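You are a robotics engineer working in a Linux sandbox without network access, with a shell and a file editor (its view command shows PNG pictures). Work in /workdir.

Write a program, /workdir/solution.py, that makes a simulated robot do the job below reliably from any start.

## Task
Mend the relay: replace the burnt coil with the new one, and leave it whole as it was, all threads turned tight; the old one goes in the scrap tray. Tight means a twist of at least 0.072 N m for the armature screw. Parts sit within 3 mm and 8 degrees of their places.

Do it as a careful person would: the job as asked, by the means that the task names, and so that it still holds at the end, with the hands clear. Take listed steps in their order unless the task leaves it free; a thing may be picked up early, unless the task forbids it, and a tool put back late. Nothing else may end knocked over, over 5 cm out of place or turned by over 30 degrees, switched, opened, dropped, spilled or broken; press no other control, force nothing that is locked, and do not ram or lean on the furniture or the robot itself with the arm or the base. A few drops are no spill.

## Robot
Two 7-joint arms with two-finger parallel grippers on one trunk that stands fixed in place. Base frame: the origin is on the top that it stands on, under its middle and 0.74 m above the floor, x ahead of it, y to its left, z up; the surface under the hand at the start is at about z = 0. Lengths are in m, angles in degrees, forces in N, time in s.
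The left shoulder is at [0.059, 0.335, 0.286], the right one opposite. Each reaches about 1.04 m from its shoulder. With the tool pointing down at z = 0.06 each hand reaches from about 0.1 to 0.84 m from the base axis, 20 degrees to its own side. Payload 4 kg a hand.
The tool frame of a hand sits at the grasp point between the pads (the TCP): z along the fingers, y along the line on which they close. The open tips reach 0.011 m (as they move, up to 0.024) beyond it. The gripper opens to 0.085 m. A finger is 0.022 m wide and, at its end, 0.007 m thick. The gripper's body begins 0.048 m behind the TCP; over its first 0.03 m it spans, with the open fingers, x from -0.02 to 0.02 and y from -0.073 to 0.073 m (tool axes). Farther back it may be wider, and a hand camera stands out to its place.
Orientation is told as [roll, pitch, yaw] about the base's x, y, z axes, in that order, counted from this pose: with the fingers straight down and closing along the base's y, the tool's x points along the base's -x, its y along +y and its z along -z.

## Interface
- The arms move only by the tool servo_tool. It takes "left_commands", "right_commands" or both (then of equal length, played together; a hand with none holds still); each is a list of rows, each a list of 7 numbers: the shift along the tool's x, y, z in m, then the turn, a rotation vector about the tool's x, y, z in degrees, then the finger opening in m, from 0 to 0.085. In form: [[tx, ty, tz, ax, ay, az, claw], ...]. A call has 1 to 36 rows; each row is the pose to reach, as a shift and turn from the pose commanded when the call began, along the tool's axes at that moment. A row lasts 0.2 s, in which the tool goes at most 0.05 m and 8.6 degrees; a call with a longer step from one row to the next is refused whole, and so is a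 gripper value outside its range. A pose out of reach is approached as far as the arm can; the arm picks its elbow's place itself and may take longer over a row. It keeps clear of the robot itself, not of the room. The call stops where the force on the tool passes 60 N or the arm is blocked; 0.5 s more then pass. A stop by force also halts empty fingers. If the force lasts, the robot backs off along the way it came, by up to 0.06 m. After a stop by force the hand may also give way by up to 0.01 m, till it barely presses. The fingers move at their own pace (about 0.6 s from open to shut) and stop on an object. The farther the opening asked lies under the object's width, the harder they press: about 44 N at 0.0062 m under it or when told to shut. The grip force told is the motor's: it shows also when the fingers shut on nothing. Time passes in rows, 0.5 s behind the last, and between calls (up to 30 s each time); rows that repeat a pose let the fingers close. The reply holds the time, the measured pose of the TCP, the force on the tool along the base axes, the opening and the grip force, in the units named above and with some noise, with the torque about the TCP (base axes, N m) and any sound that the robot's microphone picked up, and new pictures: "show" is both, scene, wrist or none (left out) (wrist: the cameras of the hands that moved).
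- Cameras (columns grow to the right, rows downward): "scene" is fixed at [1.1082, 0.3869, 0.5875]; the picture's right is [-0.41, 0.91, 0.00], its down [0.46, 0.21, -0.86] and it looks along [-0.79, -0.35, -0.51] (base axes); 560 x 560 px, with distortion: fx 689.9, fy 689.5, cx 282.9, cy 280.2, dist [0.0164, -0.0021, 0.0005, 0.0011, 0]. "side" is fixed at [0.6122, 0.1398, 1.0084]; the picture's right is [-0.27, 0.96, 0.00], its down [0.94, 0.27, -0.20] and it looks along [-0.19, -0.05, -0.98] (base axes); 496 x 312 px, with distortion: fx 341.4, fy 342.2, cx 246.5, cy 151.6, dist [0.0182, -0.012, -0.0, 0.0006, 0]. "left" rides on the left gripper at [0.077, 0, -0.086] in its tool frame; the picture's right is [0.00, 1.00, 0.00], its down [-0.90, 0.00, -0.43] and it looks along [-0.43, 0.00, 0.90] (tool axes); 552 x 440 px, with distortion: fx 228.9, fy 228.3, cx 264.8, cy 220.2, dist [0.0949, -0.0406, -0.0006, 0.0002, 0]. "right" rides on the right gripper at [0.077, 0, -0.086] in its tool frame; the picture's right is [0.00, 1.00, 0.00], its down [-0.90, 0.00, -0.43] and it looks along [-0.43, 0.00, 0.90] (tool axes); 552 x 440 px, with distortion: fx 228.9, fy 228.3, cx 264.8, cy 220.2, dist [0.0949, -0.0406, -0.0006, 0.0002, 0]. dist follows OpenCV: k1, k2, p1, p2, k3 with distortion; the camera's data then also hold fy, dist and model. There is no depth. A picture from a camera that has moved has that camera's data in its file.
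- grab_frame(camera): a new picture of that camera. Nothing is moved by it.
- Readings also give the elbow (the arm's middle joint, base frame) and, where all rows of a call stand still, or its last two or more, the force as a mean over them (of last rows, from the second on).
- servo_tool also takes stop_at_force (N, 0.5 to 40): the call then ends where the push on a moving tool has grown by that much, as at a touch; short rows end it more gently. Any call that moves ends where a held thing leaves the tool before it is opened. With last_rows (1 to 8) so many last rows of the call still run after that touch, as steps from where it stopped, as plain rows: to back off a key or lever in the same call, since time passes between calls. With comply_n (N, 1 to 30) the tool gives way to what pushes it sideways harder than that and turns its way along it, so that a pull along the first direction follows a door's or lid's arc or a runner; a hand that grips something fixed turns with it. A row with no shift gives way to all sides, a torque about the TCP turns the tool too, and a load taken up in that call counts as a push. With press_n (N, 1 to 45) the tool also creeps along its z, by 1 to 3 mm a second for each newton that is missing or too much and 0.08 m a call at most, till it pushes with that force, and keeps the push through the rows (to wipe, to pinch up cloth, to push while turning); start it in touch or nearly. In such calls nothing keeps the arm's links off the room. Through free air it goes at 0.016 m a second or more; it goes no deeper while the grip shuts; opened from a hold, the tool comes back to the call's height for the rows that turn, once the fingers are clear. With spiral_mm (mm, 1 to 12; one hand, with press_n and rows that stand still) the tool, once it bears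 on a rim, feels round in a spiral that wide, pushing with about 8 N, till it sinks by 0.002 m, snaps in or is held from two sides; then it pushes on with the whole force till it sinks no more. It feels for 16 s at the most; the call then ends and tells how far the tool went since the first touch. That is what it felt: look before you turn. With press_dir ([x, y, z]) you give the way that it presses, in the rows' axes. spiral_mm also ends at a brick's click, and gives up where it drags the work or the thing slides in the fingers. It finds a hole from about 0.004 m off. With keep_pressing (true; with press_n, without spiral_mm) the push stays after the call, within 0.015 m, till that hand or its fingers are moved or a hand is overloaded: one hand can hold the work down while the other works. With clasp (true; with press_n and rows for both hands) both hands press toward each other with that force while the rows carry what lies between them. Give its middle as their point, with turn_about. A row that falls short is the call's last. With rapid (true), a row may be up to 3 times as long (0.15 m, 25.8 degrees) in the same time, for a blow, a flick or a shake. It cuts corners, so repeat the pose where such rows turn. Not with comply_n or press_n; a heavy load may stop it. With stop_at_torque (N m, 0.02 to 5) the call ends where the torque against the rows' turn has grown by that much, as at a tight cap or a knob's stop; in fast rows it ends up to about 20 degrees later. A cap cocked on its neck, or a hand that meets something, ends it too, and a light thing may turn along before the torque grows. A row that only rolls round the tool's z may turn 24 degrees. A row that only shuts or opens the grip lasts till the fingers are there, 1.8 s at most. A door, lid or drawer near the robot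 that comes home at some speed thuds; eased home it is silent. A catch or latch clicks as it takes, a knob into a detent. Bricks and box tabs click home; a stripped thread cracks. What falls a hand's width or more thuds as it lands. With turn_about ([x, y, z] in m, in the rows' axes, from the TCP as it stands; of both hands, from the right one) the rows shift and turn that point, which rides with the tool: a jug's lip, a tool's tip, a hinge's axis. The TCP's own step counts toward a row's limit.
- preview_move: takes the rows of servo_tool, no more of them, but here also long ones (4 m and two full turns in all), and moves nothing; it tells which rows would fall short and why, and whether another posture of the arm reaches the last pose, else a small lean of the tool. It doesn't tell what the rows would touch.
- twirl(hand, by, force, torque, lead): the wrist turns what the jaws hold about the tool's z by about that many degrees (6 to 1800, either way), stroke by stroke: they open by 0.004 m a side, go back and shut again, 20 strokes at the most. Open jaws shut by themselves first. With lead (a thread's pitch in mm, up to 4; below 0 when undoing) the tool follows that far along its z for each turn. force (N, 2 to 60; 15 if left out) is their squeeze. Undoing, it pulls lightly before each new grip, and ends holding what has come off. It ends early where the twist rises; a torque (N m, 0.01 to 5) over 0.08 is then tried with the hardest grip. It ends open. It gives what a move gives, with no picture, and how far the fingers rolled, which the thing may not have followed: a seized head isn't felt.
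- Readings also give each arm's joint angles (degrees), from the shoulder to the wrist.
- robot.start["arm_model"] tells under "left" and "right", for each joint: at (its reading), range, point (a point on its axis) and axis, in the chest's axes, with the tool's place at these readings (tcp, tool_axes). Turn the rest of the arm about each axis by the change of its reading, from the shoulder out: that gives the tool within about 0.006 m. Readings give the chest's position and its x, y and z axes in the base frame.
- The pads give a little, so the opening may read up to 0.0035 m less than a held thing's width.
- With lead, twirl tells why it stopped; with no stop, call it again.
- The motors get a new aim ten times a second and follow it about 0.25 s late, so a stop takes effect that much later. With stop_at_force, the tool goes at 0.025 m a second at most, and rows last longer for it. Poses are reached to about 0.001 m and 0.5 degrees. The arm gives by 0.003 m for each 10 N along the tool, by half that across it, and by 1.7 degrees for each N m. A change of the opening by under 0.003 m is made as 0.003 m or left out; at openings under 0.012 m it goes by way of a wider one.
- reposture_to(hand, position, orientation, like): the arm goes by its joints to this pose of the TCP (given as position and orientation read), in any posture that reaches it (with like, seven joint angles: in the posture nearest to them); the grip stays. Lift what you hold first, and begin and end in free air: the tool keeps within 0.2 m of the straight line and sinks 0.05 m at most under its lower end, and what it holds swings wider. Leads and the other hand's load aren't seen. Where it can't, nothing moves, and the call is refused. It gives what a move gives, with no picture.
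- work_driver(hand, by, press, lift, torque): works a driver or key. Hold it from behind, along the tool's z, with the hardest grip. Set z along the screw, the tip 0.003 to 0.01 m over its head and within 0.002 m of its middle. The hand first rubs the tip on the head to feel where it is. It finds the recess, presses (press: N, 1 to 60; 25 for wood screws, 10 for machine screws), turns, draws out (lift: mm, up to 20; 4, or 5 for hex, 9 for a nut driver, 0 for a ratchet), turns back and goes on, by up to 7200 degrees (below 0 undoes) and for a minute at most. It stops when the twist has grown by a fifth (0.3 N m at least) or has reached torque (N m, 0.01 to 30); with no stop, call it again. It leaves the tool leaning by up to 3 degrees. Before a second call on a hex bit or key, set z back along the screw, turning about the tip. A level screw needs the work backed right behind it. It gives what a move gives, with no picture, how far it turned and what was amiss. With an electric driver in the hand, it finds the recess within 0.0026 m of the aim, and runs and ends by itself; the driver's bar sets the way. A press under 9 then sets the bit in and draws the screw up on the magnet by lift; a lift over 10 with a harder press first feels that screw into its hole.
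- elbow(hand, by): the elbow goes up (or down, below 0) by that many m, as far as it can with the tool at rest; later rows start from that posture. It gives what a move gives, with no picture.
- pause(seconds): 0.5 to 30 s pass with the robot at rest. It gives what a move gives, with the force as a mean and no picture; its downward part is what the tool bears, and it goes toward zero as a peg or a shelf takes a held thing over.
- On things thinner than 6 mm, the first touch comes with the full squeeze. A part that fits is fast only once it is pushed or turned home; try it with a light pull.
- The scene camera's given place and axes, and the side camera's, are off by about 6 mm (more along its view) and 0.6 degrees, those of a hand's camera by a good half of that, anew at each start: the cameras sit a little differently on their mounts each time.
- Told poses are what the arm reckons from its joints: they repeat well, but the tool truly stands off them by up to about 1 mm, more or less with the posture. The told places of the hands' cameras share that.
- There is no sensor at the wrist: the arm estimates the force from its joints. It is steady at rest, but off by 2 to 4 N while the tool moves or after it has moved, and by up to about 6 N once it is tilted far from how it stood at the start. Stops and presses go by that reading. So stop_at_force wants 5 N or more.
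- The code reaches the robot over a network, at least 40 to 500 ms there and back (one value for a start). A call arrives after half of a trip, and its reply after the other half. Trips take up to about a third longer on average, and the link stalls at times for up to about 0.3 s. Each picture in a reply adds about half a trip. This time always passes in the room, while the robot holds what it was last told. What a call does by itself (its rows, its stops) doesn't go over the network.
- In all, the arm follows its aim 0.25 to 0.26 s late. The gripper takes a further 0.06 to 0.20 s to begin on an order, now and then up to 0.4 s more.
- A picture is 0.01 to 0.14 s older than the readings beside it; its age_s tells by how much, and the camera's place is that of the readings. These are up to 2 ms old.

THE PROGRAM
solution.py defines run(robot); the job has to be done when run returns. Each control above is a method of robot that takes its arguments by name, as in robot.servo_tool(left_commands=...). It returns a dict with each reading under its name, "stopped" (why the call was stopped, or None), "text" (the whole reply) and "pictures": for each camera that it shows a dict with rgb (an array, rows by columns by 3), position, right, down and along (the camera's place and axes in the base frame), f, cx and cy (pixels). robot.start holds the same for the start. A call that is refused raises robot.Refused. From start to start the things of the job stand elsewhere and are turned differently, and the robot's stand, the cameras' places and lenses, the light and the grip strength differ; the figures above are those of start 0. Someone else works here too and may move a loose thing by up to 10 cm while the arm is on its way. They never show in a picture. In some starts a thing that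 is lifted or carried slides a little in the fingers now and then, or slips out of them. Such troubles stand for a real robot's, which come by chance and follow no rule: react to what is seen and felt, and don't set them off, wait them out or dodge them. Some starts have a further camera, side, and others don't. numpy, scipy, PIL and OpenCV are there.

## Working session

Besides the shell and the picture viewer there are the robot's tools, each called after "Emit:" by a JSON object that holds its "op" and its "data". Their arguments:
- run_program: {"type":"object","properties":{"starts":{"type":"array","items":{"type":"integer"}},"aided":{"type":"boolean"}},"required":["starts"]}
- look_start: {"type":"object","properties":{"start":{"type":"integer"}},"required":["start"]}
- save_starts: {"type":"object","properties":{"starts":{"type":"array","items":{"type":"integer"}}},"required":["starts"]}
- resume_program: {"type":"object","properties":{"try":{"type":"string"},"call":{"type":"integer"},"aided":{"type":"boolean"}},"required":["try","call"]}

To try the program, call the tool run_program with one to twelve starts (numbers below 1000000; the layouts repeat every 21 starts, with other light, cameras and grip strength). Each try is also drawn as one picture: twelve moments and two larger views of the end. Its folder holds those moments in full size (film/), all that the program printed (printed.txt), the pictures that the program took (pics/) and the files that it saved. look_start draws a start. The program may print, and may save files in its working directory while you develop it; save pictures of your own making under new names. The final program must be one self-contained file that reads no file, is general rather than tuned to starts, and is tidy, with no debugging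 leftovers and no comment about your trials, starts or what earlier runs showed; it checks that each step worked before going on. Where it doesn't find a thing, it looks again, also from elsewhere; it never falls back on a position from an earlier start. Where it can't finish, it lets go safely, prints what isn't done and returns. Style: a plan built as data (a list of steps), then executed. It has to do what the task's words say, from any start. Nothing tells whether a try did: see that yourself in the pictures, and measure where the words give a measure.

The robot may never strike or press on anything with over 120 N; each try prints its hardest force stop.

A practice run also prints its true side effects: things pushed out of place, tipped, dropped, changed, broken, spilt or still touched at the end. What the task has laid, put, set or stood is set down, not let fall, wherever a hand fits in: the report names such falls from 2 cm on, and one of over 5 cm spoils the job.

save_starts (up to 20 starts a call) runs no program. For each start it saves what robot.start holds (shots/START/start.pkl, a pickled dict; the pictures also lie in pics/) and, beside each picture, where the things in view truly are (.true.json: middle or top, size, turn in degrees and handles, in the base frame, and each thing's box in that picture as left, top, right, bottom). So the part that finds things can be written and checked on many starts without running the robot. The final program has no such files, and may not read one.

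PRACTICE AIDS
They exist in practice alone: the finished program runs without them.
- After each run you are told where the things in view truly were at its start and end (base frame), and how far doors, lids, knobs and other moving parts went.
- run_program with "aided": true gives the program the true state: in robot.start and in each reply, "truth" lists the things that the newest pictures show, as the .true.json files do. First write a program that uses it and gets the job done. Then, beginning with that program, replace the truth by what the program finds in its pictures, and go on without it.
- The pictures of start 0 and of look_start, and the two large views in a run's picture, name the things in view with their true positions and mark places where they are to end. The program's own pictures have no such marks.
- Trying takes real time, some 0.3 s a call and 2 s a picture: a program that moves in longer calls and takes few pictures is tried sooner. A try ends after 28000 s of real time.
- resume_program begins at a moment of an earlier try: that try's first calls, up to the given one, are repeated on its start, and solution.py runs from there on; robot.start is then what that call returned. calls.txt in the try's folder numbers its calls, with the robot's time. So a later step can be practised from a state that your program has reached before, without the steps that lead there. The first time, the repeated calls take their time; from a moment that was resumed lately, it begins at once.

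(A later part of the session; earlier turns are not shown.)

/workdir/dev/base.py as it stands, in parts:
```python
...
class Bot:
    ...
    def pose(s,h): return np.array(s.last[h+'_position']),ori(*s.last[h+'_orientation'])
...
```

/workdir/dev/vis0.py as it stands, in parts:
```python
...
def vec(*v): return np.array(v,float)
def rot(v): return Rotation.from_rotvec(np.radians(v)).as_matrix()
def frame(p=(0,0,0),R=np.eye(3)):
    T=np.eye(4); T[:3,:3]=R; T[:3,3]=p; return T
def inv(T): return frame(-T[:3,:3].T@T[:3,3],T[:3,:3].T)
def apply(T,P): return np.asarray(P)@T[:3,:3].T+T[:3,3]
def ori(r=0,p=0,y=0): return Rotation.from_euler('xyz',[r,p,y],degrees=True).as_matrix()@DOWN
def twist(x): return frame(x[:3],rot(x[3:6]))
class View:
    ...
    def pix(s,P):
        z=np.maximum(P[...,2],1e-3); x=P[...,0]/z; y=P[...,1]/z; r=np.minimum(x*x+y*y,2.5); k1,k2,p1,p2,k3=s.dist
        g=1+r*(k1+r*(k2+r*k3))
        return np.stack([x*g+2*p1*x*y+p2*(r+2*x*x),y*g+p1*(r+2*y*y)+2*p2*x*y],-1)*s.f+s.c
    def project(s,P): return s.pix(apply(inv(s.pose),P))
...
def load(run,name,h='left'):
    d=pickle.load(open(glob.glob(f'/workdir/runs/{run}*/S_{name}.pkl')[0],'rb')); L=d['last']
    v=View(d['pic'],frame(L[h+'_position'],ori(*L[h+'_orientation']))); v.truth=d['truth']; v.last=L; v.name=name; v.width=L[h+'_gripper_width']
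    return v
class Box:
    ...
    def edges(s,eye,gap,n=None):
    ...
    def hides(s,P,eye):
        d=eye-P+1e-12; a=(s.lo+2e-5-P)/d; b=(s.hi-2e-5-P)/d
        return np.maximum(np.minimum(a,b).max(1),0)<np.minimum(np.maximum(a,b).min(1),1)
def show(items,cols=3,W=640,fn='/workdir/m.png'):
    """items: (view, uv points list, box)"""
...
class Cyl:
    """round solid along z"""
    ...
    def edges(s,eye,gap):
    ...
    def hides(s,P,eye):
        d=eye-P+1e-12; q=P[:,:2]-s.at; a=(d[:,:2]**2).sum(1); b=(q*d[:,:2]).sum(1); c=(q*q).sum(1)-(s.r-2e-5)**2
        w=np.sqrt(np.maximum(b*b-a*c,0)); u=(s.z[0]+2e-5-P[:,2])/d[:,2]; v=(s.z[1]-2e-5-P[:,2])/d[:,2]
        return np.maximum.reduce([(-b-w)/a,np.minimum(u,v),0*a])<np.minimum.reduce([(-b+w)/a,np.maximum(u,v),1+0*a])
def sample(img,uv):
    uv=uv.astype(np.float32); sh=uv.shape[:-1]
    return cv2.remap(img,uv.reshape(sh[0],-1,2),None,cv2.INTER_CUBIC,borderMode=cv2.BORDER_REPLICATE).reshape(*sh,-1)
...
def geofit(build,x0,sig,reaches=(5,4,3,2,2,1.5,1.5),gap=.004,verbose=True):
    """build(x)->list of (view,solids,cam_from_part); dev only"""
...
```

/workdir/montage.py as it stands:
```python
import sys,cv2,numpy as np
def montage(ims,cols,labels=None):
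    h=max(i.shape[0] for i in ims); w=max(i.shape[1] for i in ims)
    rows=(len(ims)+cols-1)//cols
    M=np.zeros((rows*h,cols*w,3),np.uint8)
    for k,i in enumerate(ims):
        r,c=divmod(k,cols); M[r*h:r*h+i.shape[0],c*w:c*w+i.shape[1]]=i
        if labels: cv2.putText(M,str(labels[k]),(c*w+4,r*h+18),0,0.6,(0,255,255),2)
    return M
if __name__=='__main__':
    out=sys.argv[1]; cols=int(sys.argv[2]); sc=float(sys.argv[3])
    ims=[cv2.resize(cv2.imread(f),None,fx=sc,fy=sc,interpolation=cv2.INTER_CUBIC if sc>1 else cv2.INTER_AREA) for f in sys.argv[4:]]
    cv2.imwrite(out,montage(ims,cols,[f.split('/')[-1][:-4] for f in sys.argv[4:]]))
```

View /workdir/m.png

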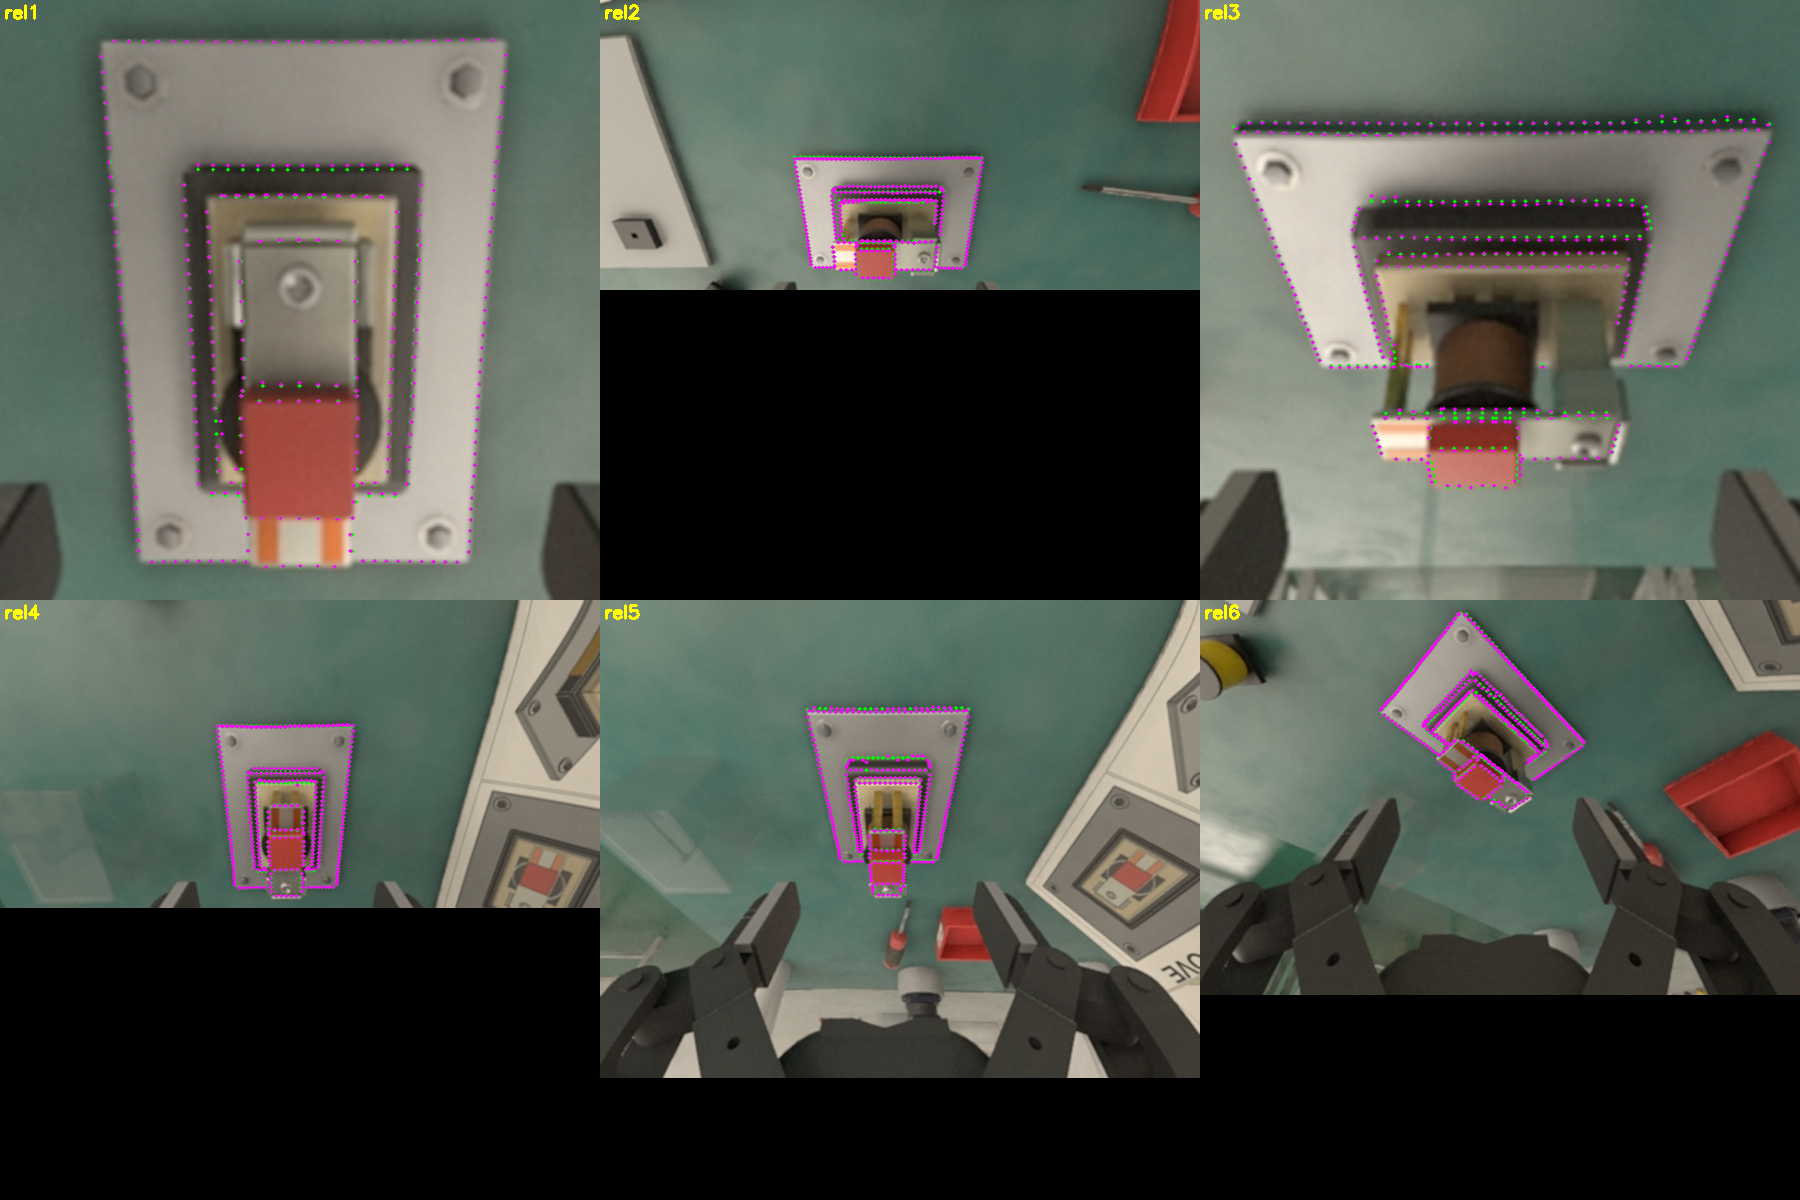

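```bash
cd /workdir; python3 - <<'E'
import sys; sys.path.insert(0,'/workdir/dev')
from vis0 import *
import os
NOM=frame((.077,0,-.086),np.array([[0,1,0],[-.9026,0,-.4305],[-.4305,0,.9026]]).T)
for s in range(6):
    st=pickle.load(open(f'shots/{s}/start.pkl','rb'))
    for h in('left','right'):
        v=View(st['pictures'][h],frame(st[h+'_position'],ori(*st[h+'_orientation'])))
        m=st['arm_model'][h]
        print(s,h,((v.told[:3,3]-(v.tool@NOM)[:3,3])*1e3).round(1),'model',((vec(*m['tcp'])+st['chest position']-st[h+'_position'])*1e3).round(1),{k:x for k,x in st['pictures'][h].items() if k not in('rgb','right','down','along','position','f','cx','cy','fy','dist')})
for run in('002','019'):
  for f in sorted(glob.glob(f'runs/{run}*/S_*.pkl'),key=os.path.getmtime):
    n=os.path.basename(f)[2:-4]
    if 'scene' in n or 'under' in n: continue
    v=load(run,n); 
    print(run,n,v.last['time_s'],v.last['left_position'],v.last['left_orientation'],((v.told[:3,3]-(v.tool@NOM)[:3,3])*1e3).round(1),np.degrees(Rotation.from_matrix(v.told[:3,:3]@(v.tool@NOM)[:3,:3].T).as_rotvec()).round(2))
E
```

```text
0 left [-0.3  0.6 -0.1] model [0.2 0.  0.2] {'model': 'radial', 'age_s': 0.049}
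0 right [ 1.3 -0.2 -0.4] model [ 0.  -0.1  0.1] {'model': 'radial', 'age_s': 0.039}
1 left [0.6 0.7 0. ] model [-0.1  0.3  0.1] {'model': 'radial', 'age_s': 0.042}
1 right [ 0.4 -0.8 -0. ] model [0.  0.1 0.4] {'model': 'radial', 'age_s': 0.027}
2 left [ 0.2 -0.9 -0.2] model [ 0.   0.3 -0.2] {'model': 'radial', 'age_s': 0.048}
2 right [-0.5  0.5 -0.1] model [0.2 0.3 0. ] {'model': 'radial', 'age_s': 0.019}
3 left [ 0.6 -0.5  0. ] model [0.  0.2 0.1] {'model': 'radial', 'age_s': 0.037}
3 right [-0.9  0.3 -0.2] model [0.1 0.3 0.2] {'model': 'radial', 'age_s': 0.019}
4 left [ 1.  -0.1 -0.1] model [-0.1  0.1 -0.2] {'model': 'radial', 'age_s': 0.026}
4 right [-0.3 -0.7 -0.2] model [0.1 0.  0.1] {'model': 'radial', 'age_s': 0.045}
5 left [ 1.1  0.  -0.1] model [-0.1  0.4 -0.1] {'model': 'radial', 'age_s': 0.027}
5 right [-0.4 -0.6 -0. ] model [0.  0.3 0.1] {'model': 'radial', 'age_s': 0.02}
002 relay_top 3.8 [0.4503, 0.0692, 0.2093] [0.2, 0.1, -0.2] [-0.8  1.6  0.7] [-0.25  0.05  0.28]
002 coil_top 7.4 [0.7097, 0.0114, 0.1306] [0.0, -9.8, 0.4] [-1.2  1.3 -0.1] [-0.04 -0.21 -0.09]
002 coil_top2 9.3 [0.7095, 0.0104, 0.0695] [-0.1, -10.2, -0.1] [-0.7  1.   0.1] [-0.06  0.1  -0.12]
002 coil_side 12.2 [0.6779, 0.0093, 0.0587] [-0.3, -40.0, 0.1] [-0.2  0.9  0. ] [ 0.1   0.02 -0.04]
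002 leaf1 22.8 [0.4991, -0.0754, 0.1992] [-1.0, -10.0, -79.9] [-0.8  0.8 -0.1] [ 0.03 -0.01 -0.06]
002 leaf2 25.2 [0.4, -0.12, 0.1806] [0.2, -40.2, -89.7] [-0.2  0.2 -0.2] [ 0.12  0.19 -0.15]
002 leaf3 27.5 [0.2796, -0.1196, 0.1795] [0.0, -40.2, -90.1] [0.3 0.7 1.3] [ 0.5   0.19 -0.1 ]
002 cover0 33.7 [0.4503, 0.07, 0.0742] [0.2, 0.0, -0.1] [-0.8  0.8  0.4] [-0.01  0.04 -0.11]
002 cover1 43.5 [0.4502, 0.0692, 0.1671] [0.2, 0.0, -0.1] [-0.6  1.2 -0.7] [-0.02  0.01 -0.08]
002 open0 58.5 [0.4501, 0.0701, 0.1302] [0.0, 0.1, -0.1] [-0.7  0.7 -0.2] [-0.08  0.02 -0.03]
002 open1 60.3 [0.4252, 0.0698, 0.105] [-0.1, 0.0, -0.1] [-0.9  0.7  0.4] [-0.02  0.13 -0.02]
002 open2 64.5 [0.4503, 0.0699, 0.1203] [-0.2, -0.2, -90.2] [-1.1  0.8 -0.2] [ 0.07 -0.06  0.04]
002 open3 66.9 [0.4493, 0.0751, 0.1073] [-0.1, -13.6, -89.5] [-0.3  1.3  0.1] [ 0.05 -0.01 -0.1 ]
019 cov_a 4.9 [0.5001, 0.0699, 0.1798] [0.1, 0.0, 0.0] [ 0.  -0.6 -0.3] [-0.11 -0.06 -0.  ]
019 cov_held0 9.0 [0.4996, 0.0696, 0.0749] [0.0, -0.1, 0.0] [ 0.3 -0.8  0.2] [-0.02  0.06 -0.01]
019 cov_held1 13.9 [0.5001, 0.0706, 0.1559] [-0.1, -0.1, 0.0] [-0.2 -1.2 -0.7] [ 0.08  0.05 -0.01]
019 cov_held2 18.7 [0.4996, 0.2291, 0.0596] [0.0, -0.1, 0.0] [ 0.1 -0.6  0.6] [-0.03  0.07 -0.03]
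019 cov_park0 26.0 [0.4995, 0.2298, 0.1107] [0.0, -0.2, -0.1] [ 0.4 -0.9  0.3] [-0.02  0.14  0.05]
019 cov_park1 28.2 [0.4997, 0.2305, 0.1911] [0.0, -0.2, -0.1] [ 0.6 -0.9 -0.2] [-0.03  0.11  0.06]
019 rel0 31.1 [0.4919, 0.0688, 0.1443] [0.1, 0.1, 0.1] [-0.4  0.3 -0.1] [-0.16  0.03 -0.08]
019 rel1 32.9 [0.5149, 0.0704, 0.1163] [-0.5, 10.3, -0.1] [ 0.1 -1.1 -0.2] [ 0.13 -0.11 -0.02]
019 rel2 36.6 [0.5002, 0.0615, 0.1436] [-0.2, -0.1, 90.3] [-0.2 -0.7  0.2] [ 0.05 -0.02 -0.19]
019 rel3 38.8 [0.5002, 0.0222, 0.1323] [0.1, -25.5, 89.9] [-0.3 -1.5  0.2] [-0.07 -0.06 -0.16]
019 rel4 42.6 [0.5085, 0.0698, 0.1444] [0.7, 0.0, -179.9] [ 0.  -0.9  0.2] [ 0.05  0.06 -0.14]
019 rel5 44.6 [0.5411, 0.0691, 0.1357] [-0.6, -20.0, 179.9] [-0.3 -0.5 -0.5] [-0.01  0.06 -0.  ]
019 rel6 47.2 [0.5178, 0.0524, 0.1408] [0.2, -9.8, 134.6] [ 0.5 -0.2  1.4] [-0.14 -0.02  0.12]
019 rel7 51.0 [0.4781, 0.0489, 0.1904] [0.0, -0.1, 45.2] [ 1.1 -1.7  0.2] [0.   0.07 0.1 ]
019 rel8 54.9 [0.494, 0.0762, 0.1442] [-0.2, 0.2, -45.1] [ 0.  -1.1  0.4] [0.05 0.04 0.07]
019 coil0 60.8 [0.6721, 0.1667, 0.1159] [0.2, -0.3, 0.1] [ 0.1 -0.7  0. ] [-0.03  0.14 -0.03]
019 coil1 62.6 [0.6942, 0.1653, 0.0703] [0.1, -0.1, 0.1] [-0.4 -0.8 -0.1] [ 0.09 -0.02 -0.04]
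019 coil2 64.5 [0.6862, 0.1678, 0.0641] [0.0, -15.0, 2.9] [ 0.3 -1.4  0.5] [-0.11  0.09 -0.03]
019 coil3 66.5 [0.6747, 0.1647, 0.0648] [-0.1, -30.0, 3.3] [ 0.5 -1.1  0.3] [ 0.07 -0.02  0.04]
019 coil4 69.0 [0.6781, 0.1618, 0.0641] [0.0, -29.8, 47.9] [-0.2 -0.7 -0.1] [-0.02 -0.   -0.15]
019 coil5 70.8 [0.6847, 0.1695, 0.0649] [0.1, -15.1, 47.9] [ 0.   0.3 -0.6] [-0.02  0.08  0.12]
019 coil6 74.7 [0.6767, 0.171, 0.0642] [0.1, -30.0, -41.9] [ 0.2 -1.2  0.4] [0.02 0.08 0.03]
019 coil7 76.7 [0.6849, 0.1617, 0.0646] [-0.1, -15.2, -42.3] [-0.3 -1.4 -0.2] [ 0.04 -0.03  0.05]
019 coil_held0 84.7 [0.6812, 0.1663, 0.0248] [0.4, 0.0, 48.0] [ 0.1 -0.8 -0.3] [-0.03  0.07  0.03]
019 coil_held1 87.6 [0.6808, 0.1669, 0.1747] [0.1, 0.0, 48.1] [ 0.1 -1.1  0.2] [ 0.11  0.04 -0.04]
019 fing85 114.5 [0.3997, 0.3487, 0.174] [-0.2, 0.0, -0.3] [-0.1 -1.   0.2] [0.04 0.04 0.03]
019 fing60 116.6 [0.3997, 0.3487, 0.174] [-0.2, 0.0, -0.3] [-0.1 -0.9  0.2] [0.04 0.04 0.04]
019 fing40 118.6 [0.3997, 0.3488, 0.174] [-0.2, 0.0, -0.3] [-0.  -1.   0.2] [0.04 0.04 0.04]
019 fing20 120.8 [0.3997, 0.3488, 0.1739] [-0.2, 0.0, -0.3] [-0.  -1.   0.3] [0.04 0.04 0.04]
019 fing0 122.9 [0.3997, 0.3488, 0.1739] [-0.2, 0.0, -0.3] [-0.  -1.   0.2] [0.04 0.04 0.04]
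```

```bash
cd /workdir; cat > /tmp/g2.py <<'E'
import sys; sys.path.insert(0,'/workdir/dev')
from vis0 import *
NOM=frame((.077,0,-.086),np.array([[0,1,0],[-.9026,0,-.4305],[-.4305,0,.9026]]).T)
def L(n):
    v=load('019',n); v.tool=frame((-.0001,.0009,-.0001))@v.told@inv(NOM); return v
V=[L(f'rel{i}') for i in range(9)]
W=frame((.5,.07,0))
def solids(g):
    return [Box((-g[0],g[0]),(-g[1],g[1]),(g[2]-1e-4,g[2])),Box((-g[3],g[3]),(-g[4],g[4]),(g[2],.024)),Box((-g[5],g[5]),(-g[6],g[6]),(.024,g[7])),
      Box((-.033,.037),(-.011,.011),(.0775,.08)),Box((g[8],g[9]),(-.011,.011),(.08,.09)),Cyl(.018,(.032,.074),(.006,0),False),Box((-.036,-.015),(-.014,.014),(.03,.0769),False)]
g0=[.08,.055,.005,.047,.031,.04,.0245,.03,-.004,.020]
def build(x):
    s=solids(x[9:])
    return [(v,s,inv(v.tool@NOM@twist(x[:6]))@W@frame((x[6],x[7],0),rot((0,0,x[8])))) for v in V]
x,K,m=geofit(build,[0]*9+g0,[.004]*3+[.4]*3+[.002,.002,.5]+[.002]*10)
print(x[:9],'\n',x[9:])
M=NOM@twist(x[:6]); np.save('/tmp/M2.npy',M); print(M)
it=[]
for n in('fing85','fing60','fing40','fing20','fing0','cov_held2'):
    v=L(n); w=v.width; print(w)
    tip=.011+.013*(1-(w/.085)**2)
    sol=[Box((-.011,.011),(w/2,w/2+.007),(tip-.0375,tip)),Box((-.011,.011),(-w/2-.007,-w/2),(tip-.0375,tip))]
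    eye=M[:3,3]; P=np.vstack([s.edges(eye,.003)[0] for s in sol]); P=P[~np.any([s.hides(P,eye) for s in sol],0)]
    it.append((v,[v.pix(apply(inv(M),P))],(110,220,420,440)))
show(it,2,900)
E
python3 /tmp/g2.py
```

```text
n 3484 inl 0.765 med 0.265
[ 0.0014  0.0004 -0.0003  0.0142 -0.0911  0.1526  0.     -0.0001 -0.1167] 
 [ 0.0798  0.0551  0.0062  0.047   0.0314  0.0401  0.0244  0.0307 -0.0043  0.0198]
[[-0.0031 -0.9027 -0.4303  0.0767]
 [ 1.     -0.0027 -0.0016  0.0014]
 [ 0.0003 -0.4303  0.9027 -0.0865]
 [ 0.      0.      0.      1.    ]]
0.0851
0.06
0.0399
0.0201
0.0
0.0547
```

View /workdir/m.png

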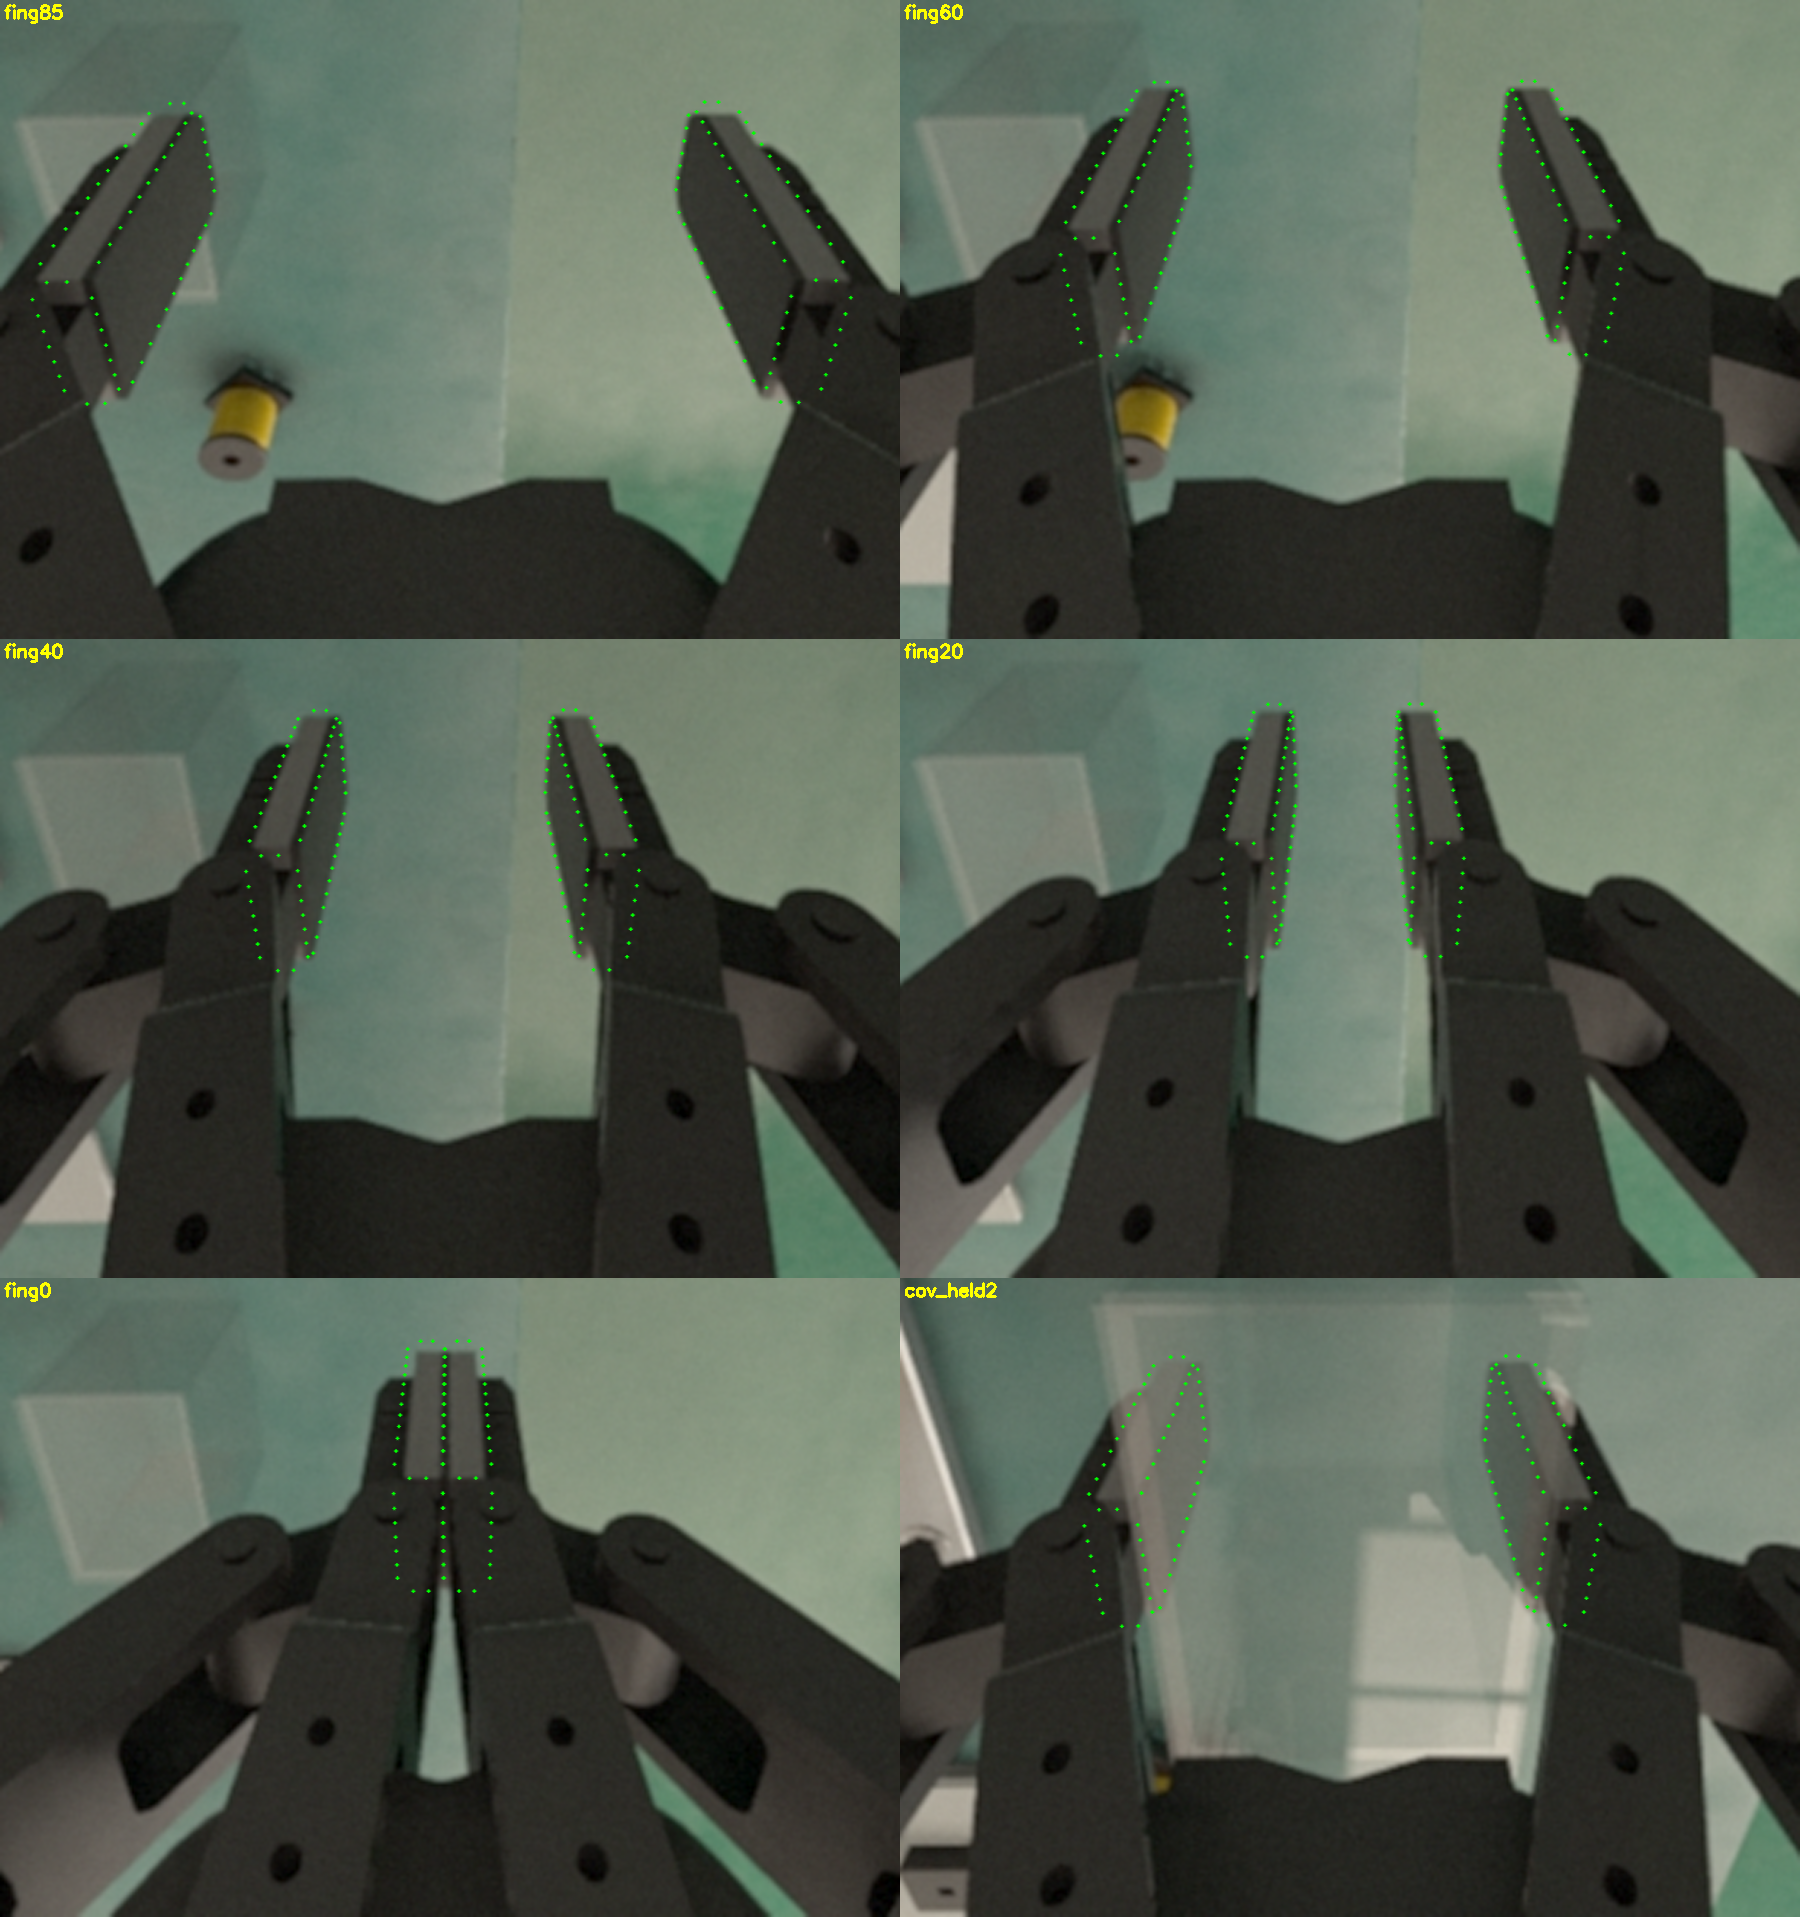

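```bash
cd /workdir; python3 - <<'E'
import sys; sys.path.insert(0,'/workdir/dev')
from vis0 import *
it=[]
for run,n in [('019',f'coil{i}') for i in (1,2,3,4,5,6,7)]+[('002','coil_top2'),('002','coil_side'),('011','c0'),('011','c1'),('011','c2')]:
    v=load(run,n); t=v.truth['coil']; c=vec(*t['centre']); print(n,t['centre'],t['yaw'],v.last['left_orientation'])
    if run=='019': c=vec(.681,.166,.021)
    u=v.project(c); r=int(.042*229/np.linalg.norm(c-v.pose[:3,3]))
    it.append((v,[],(max(0,int(u[0]-r)),max(0,int(u[1]-r)),int(u[0]+r),int(u[1]+r))))
show(it,4,470)
E
```

```text
coil1 [0.681, 0.166, 0.021] 48.0 [0.1, -0.1, 0.1]
coil2 [0.681, 0.166, 0.021] 48.0 [0.0, -15.0, 2.9]
coil3 [0.681, 0.166, 0.021] 48.0 [-0.1, -30.0, 3.3]
coil4 [0.681, 0.166, 0.021] 48.0 [0.0, -29.8, 47.9]
coil5 [0.681, 0.166, 0.021] 48.0 [0.1, -15.1, 47.9]
coil6 [0.681, 0.166, 0.021] 48.0 [0.1, -30.0, -41.9]
coil7 [0.681, 0.166, 0.021] 48.0 [-0.1, -15.2, -42.3]
coil_top2 [0.709, 0.01, 0.029] -149.0 [-0.1, -10.2, -0.1]
coil_side [0.709, 0.01, 0.029] -149.0 [-0.3, -40.0, 0.1]
c0 [0.455, 0.07, 0.104] -179.0 [-0.3, -0.1, -0.3]
c1 [0.456, 0.07, 0.053] -179.0 [-0.3, -0.1, -0.3]
c2 [0.456, 0.07, 0.053] -180.0 [-0.3, -0.1, -0.3]
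```

View /workdir/m.png

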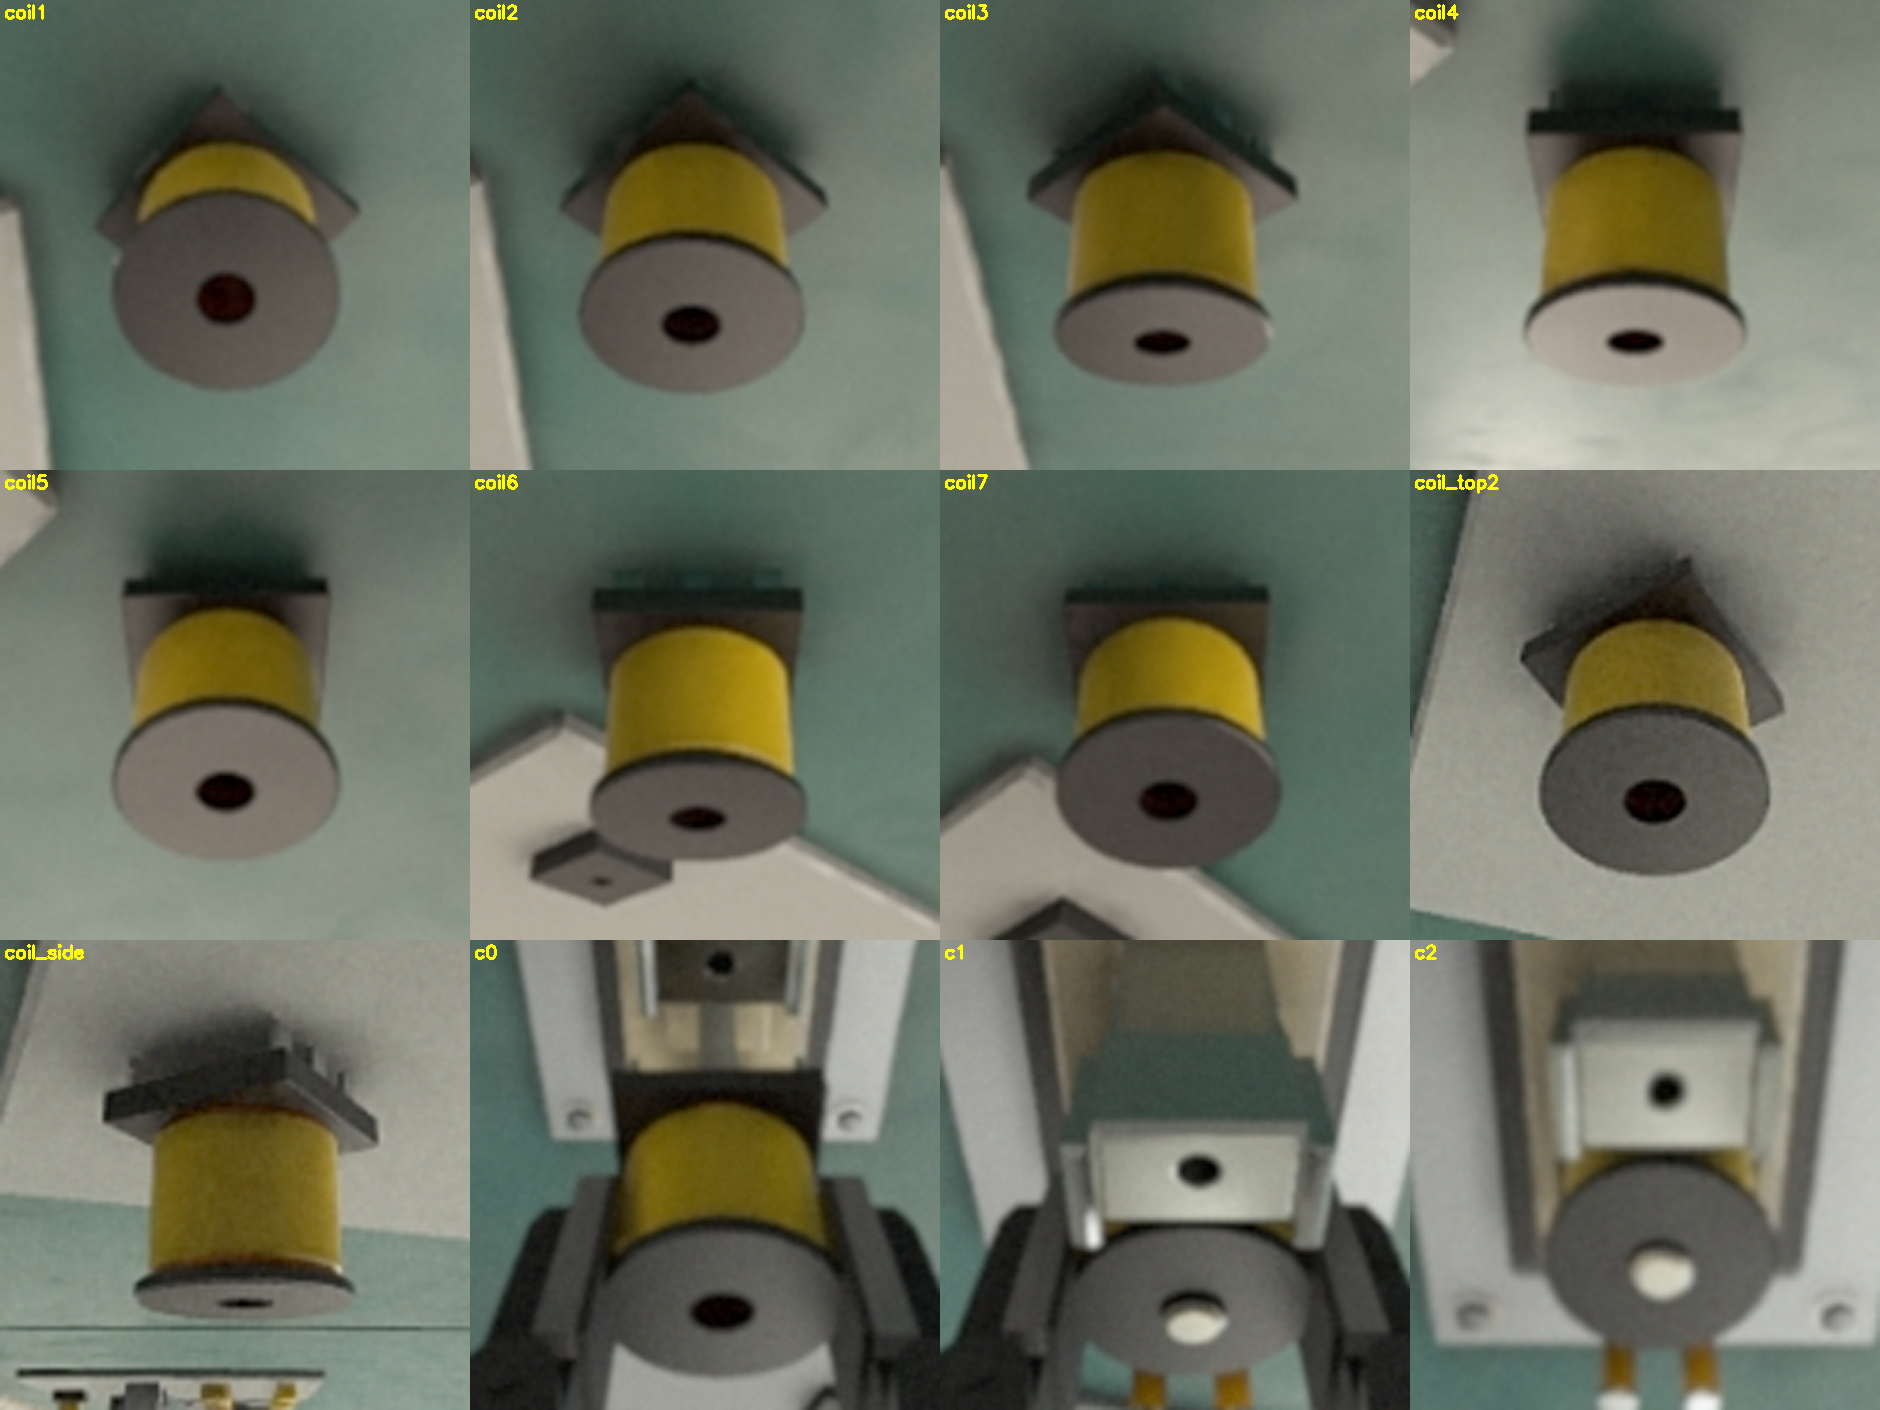

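```bash
cd /workdir; python3 - <<'E'
import sys; sys.path.insert(0,'/workdir/dev')
from vis0 import *
from montage import montage
ims=[]
xs=np.arange(1.05,0,-.003); ys=np.arange(.55,-.35,-.003)
X,Y=np.meshgrid(xs,ys,indexing='ij'); P=np.stack([X,Y,0*X],-1)
for s in range(20):
    st=pickle.load(open(f'shots/{s}/start.pkl','rb'))
    v=View(st['pictures']['left']); uv=v.project(P); im=sample(v.rgb,uv)
    bad=(uv[...,1]<0)|(uv[...,0]<0)|(uv[...,0]>551)|(uv[...,1]>439)
    w=View(st['pictures']['side']); im[bad]=sample(w.rgb,w.project(P))[bad]
    im=(255*(np.clip(im,0,255)/255)**.7).astype(np.uint8)[:,:,::-1].copy()
    for x in np.arange(.1,1.05,.1):
        for y in np.arange(-.3,.55,.1):
            cv2.circle(im,(int((.55-y)/.003),int((1.05-x)/.003)),2 if abs(y-.3)<.01 else 1,(0,255,255) if abs(y-.3)<.01 else (255,255,255),-1)
    ims.append(im)
cv2.imwrite('m.png',montage(ims,7,list(range(20))))
E
```

```text
(no output)
```

View /workdir/m.png

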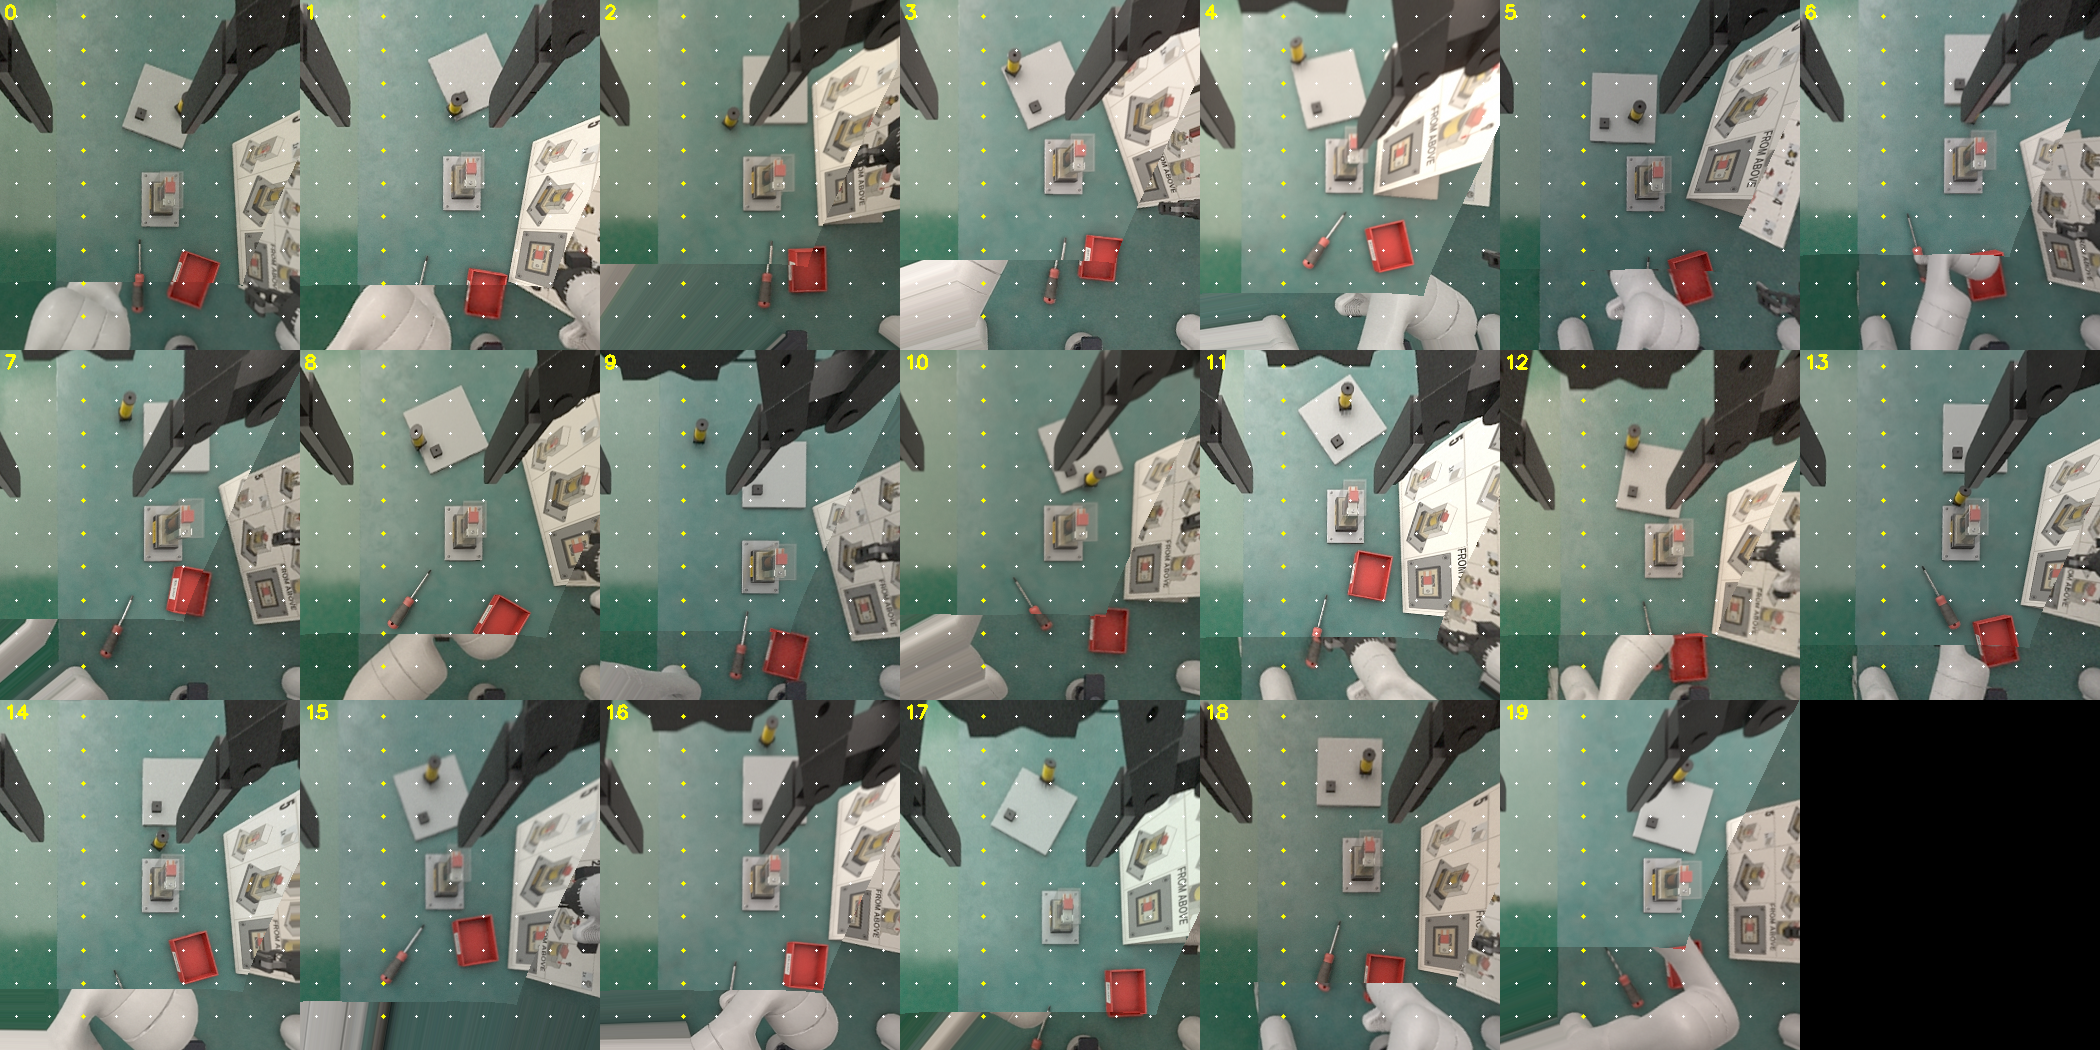

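```bash
cd /workdir; python3 - <<'E'
import sys; sys.path.insert(0,'/workdir/dev')
from vis0 import *
it=[]
for run,n,box in [('004','drv0',None),('004','drv1',None),('004','drv2',None),('004','take2r',None),('006','take2r',None),('006','take2',(150,140,380,370)),('006','over',(190,140,340,290)),('006','free',(190,140,340,290))]:
    v=load(run,n); it.append((v,[],box or (0,0,552,440))); print(n,v.last['right_position'],v.last['right_orientation'],v.truth['cross screwdriver']['centre'])
show(it,4,500)
E
```

```text
drv0 [0.2133, 0.1327, 0.1365] [-0.2, -0.1, -179.7] [0.232, 0.132, 0.015]
drv1 [0.1833, 0.132, 0.0742] [0.0, -0.1, 179.9] [0.232, 0.132, 0.015]
drv2 [0.2129, 0.1322, 0.0263] [0.1, 0.2, -179.7] [0.232, 0.132, 0.015]
take2r [0.3676, 0.0338, 0.2997] [0.1, -45.2, 110.0] [0.353, 0.073, 0.229]
take2r [0.372, 0.0205, 0.3134] [-0.2, -45.1, 110.3] [0.353, 0.074, 0.229]
take2 [0.372, 0.0205, 0.3134] [-0.2, -45.1, 110.3] [0.353, 0.074, 0.229]
over [0.3003, -0.1995, 0.3805] [0.1, -0.3, 150.0] [0.424, 0.067, 0.193]
free [0.3003, -0.1994, 0.3805] [0.1, -0.3, 150.0] [0.339, 0.196, 0.155]
```

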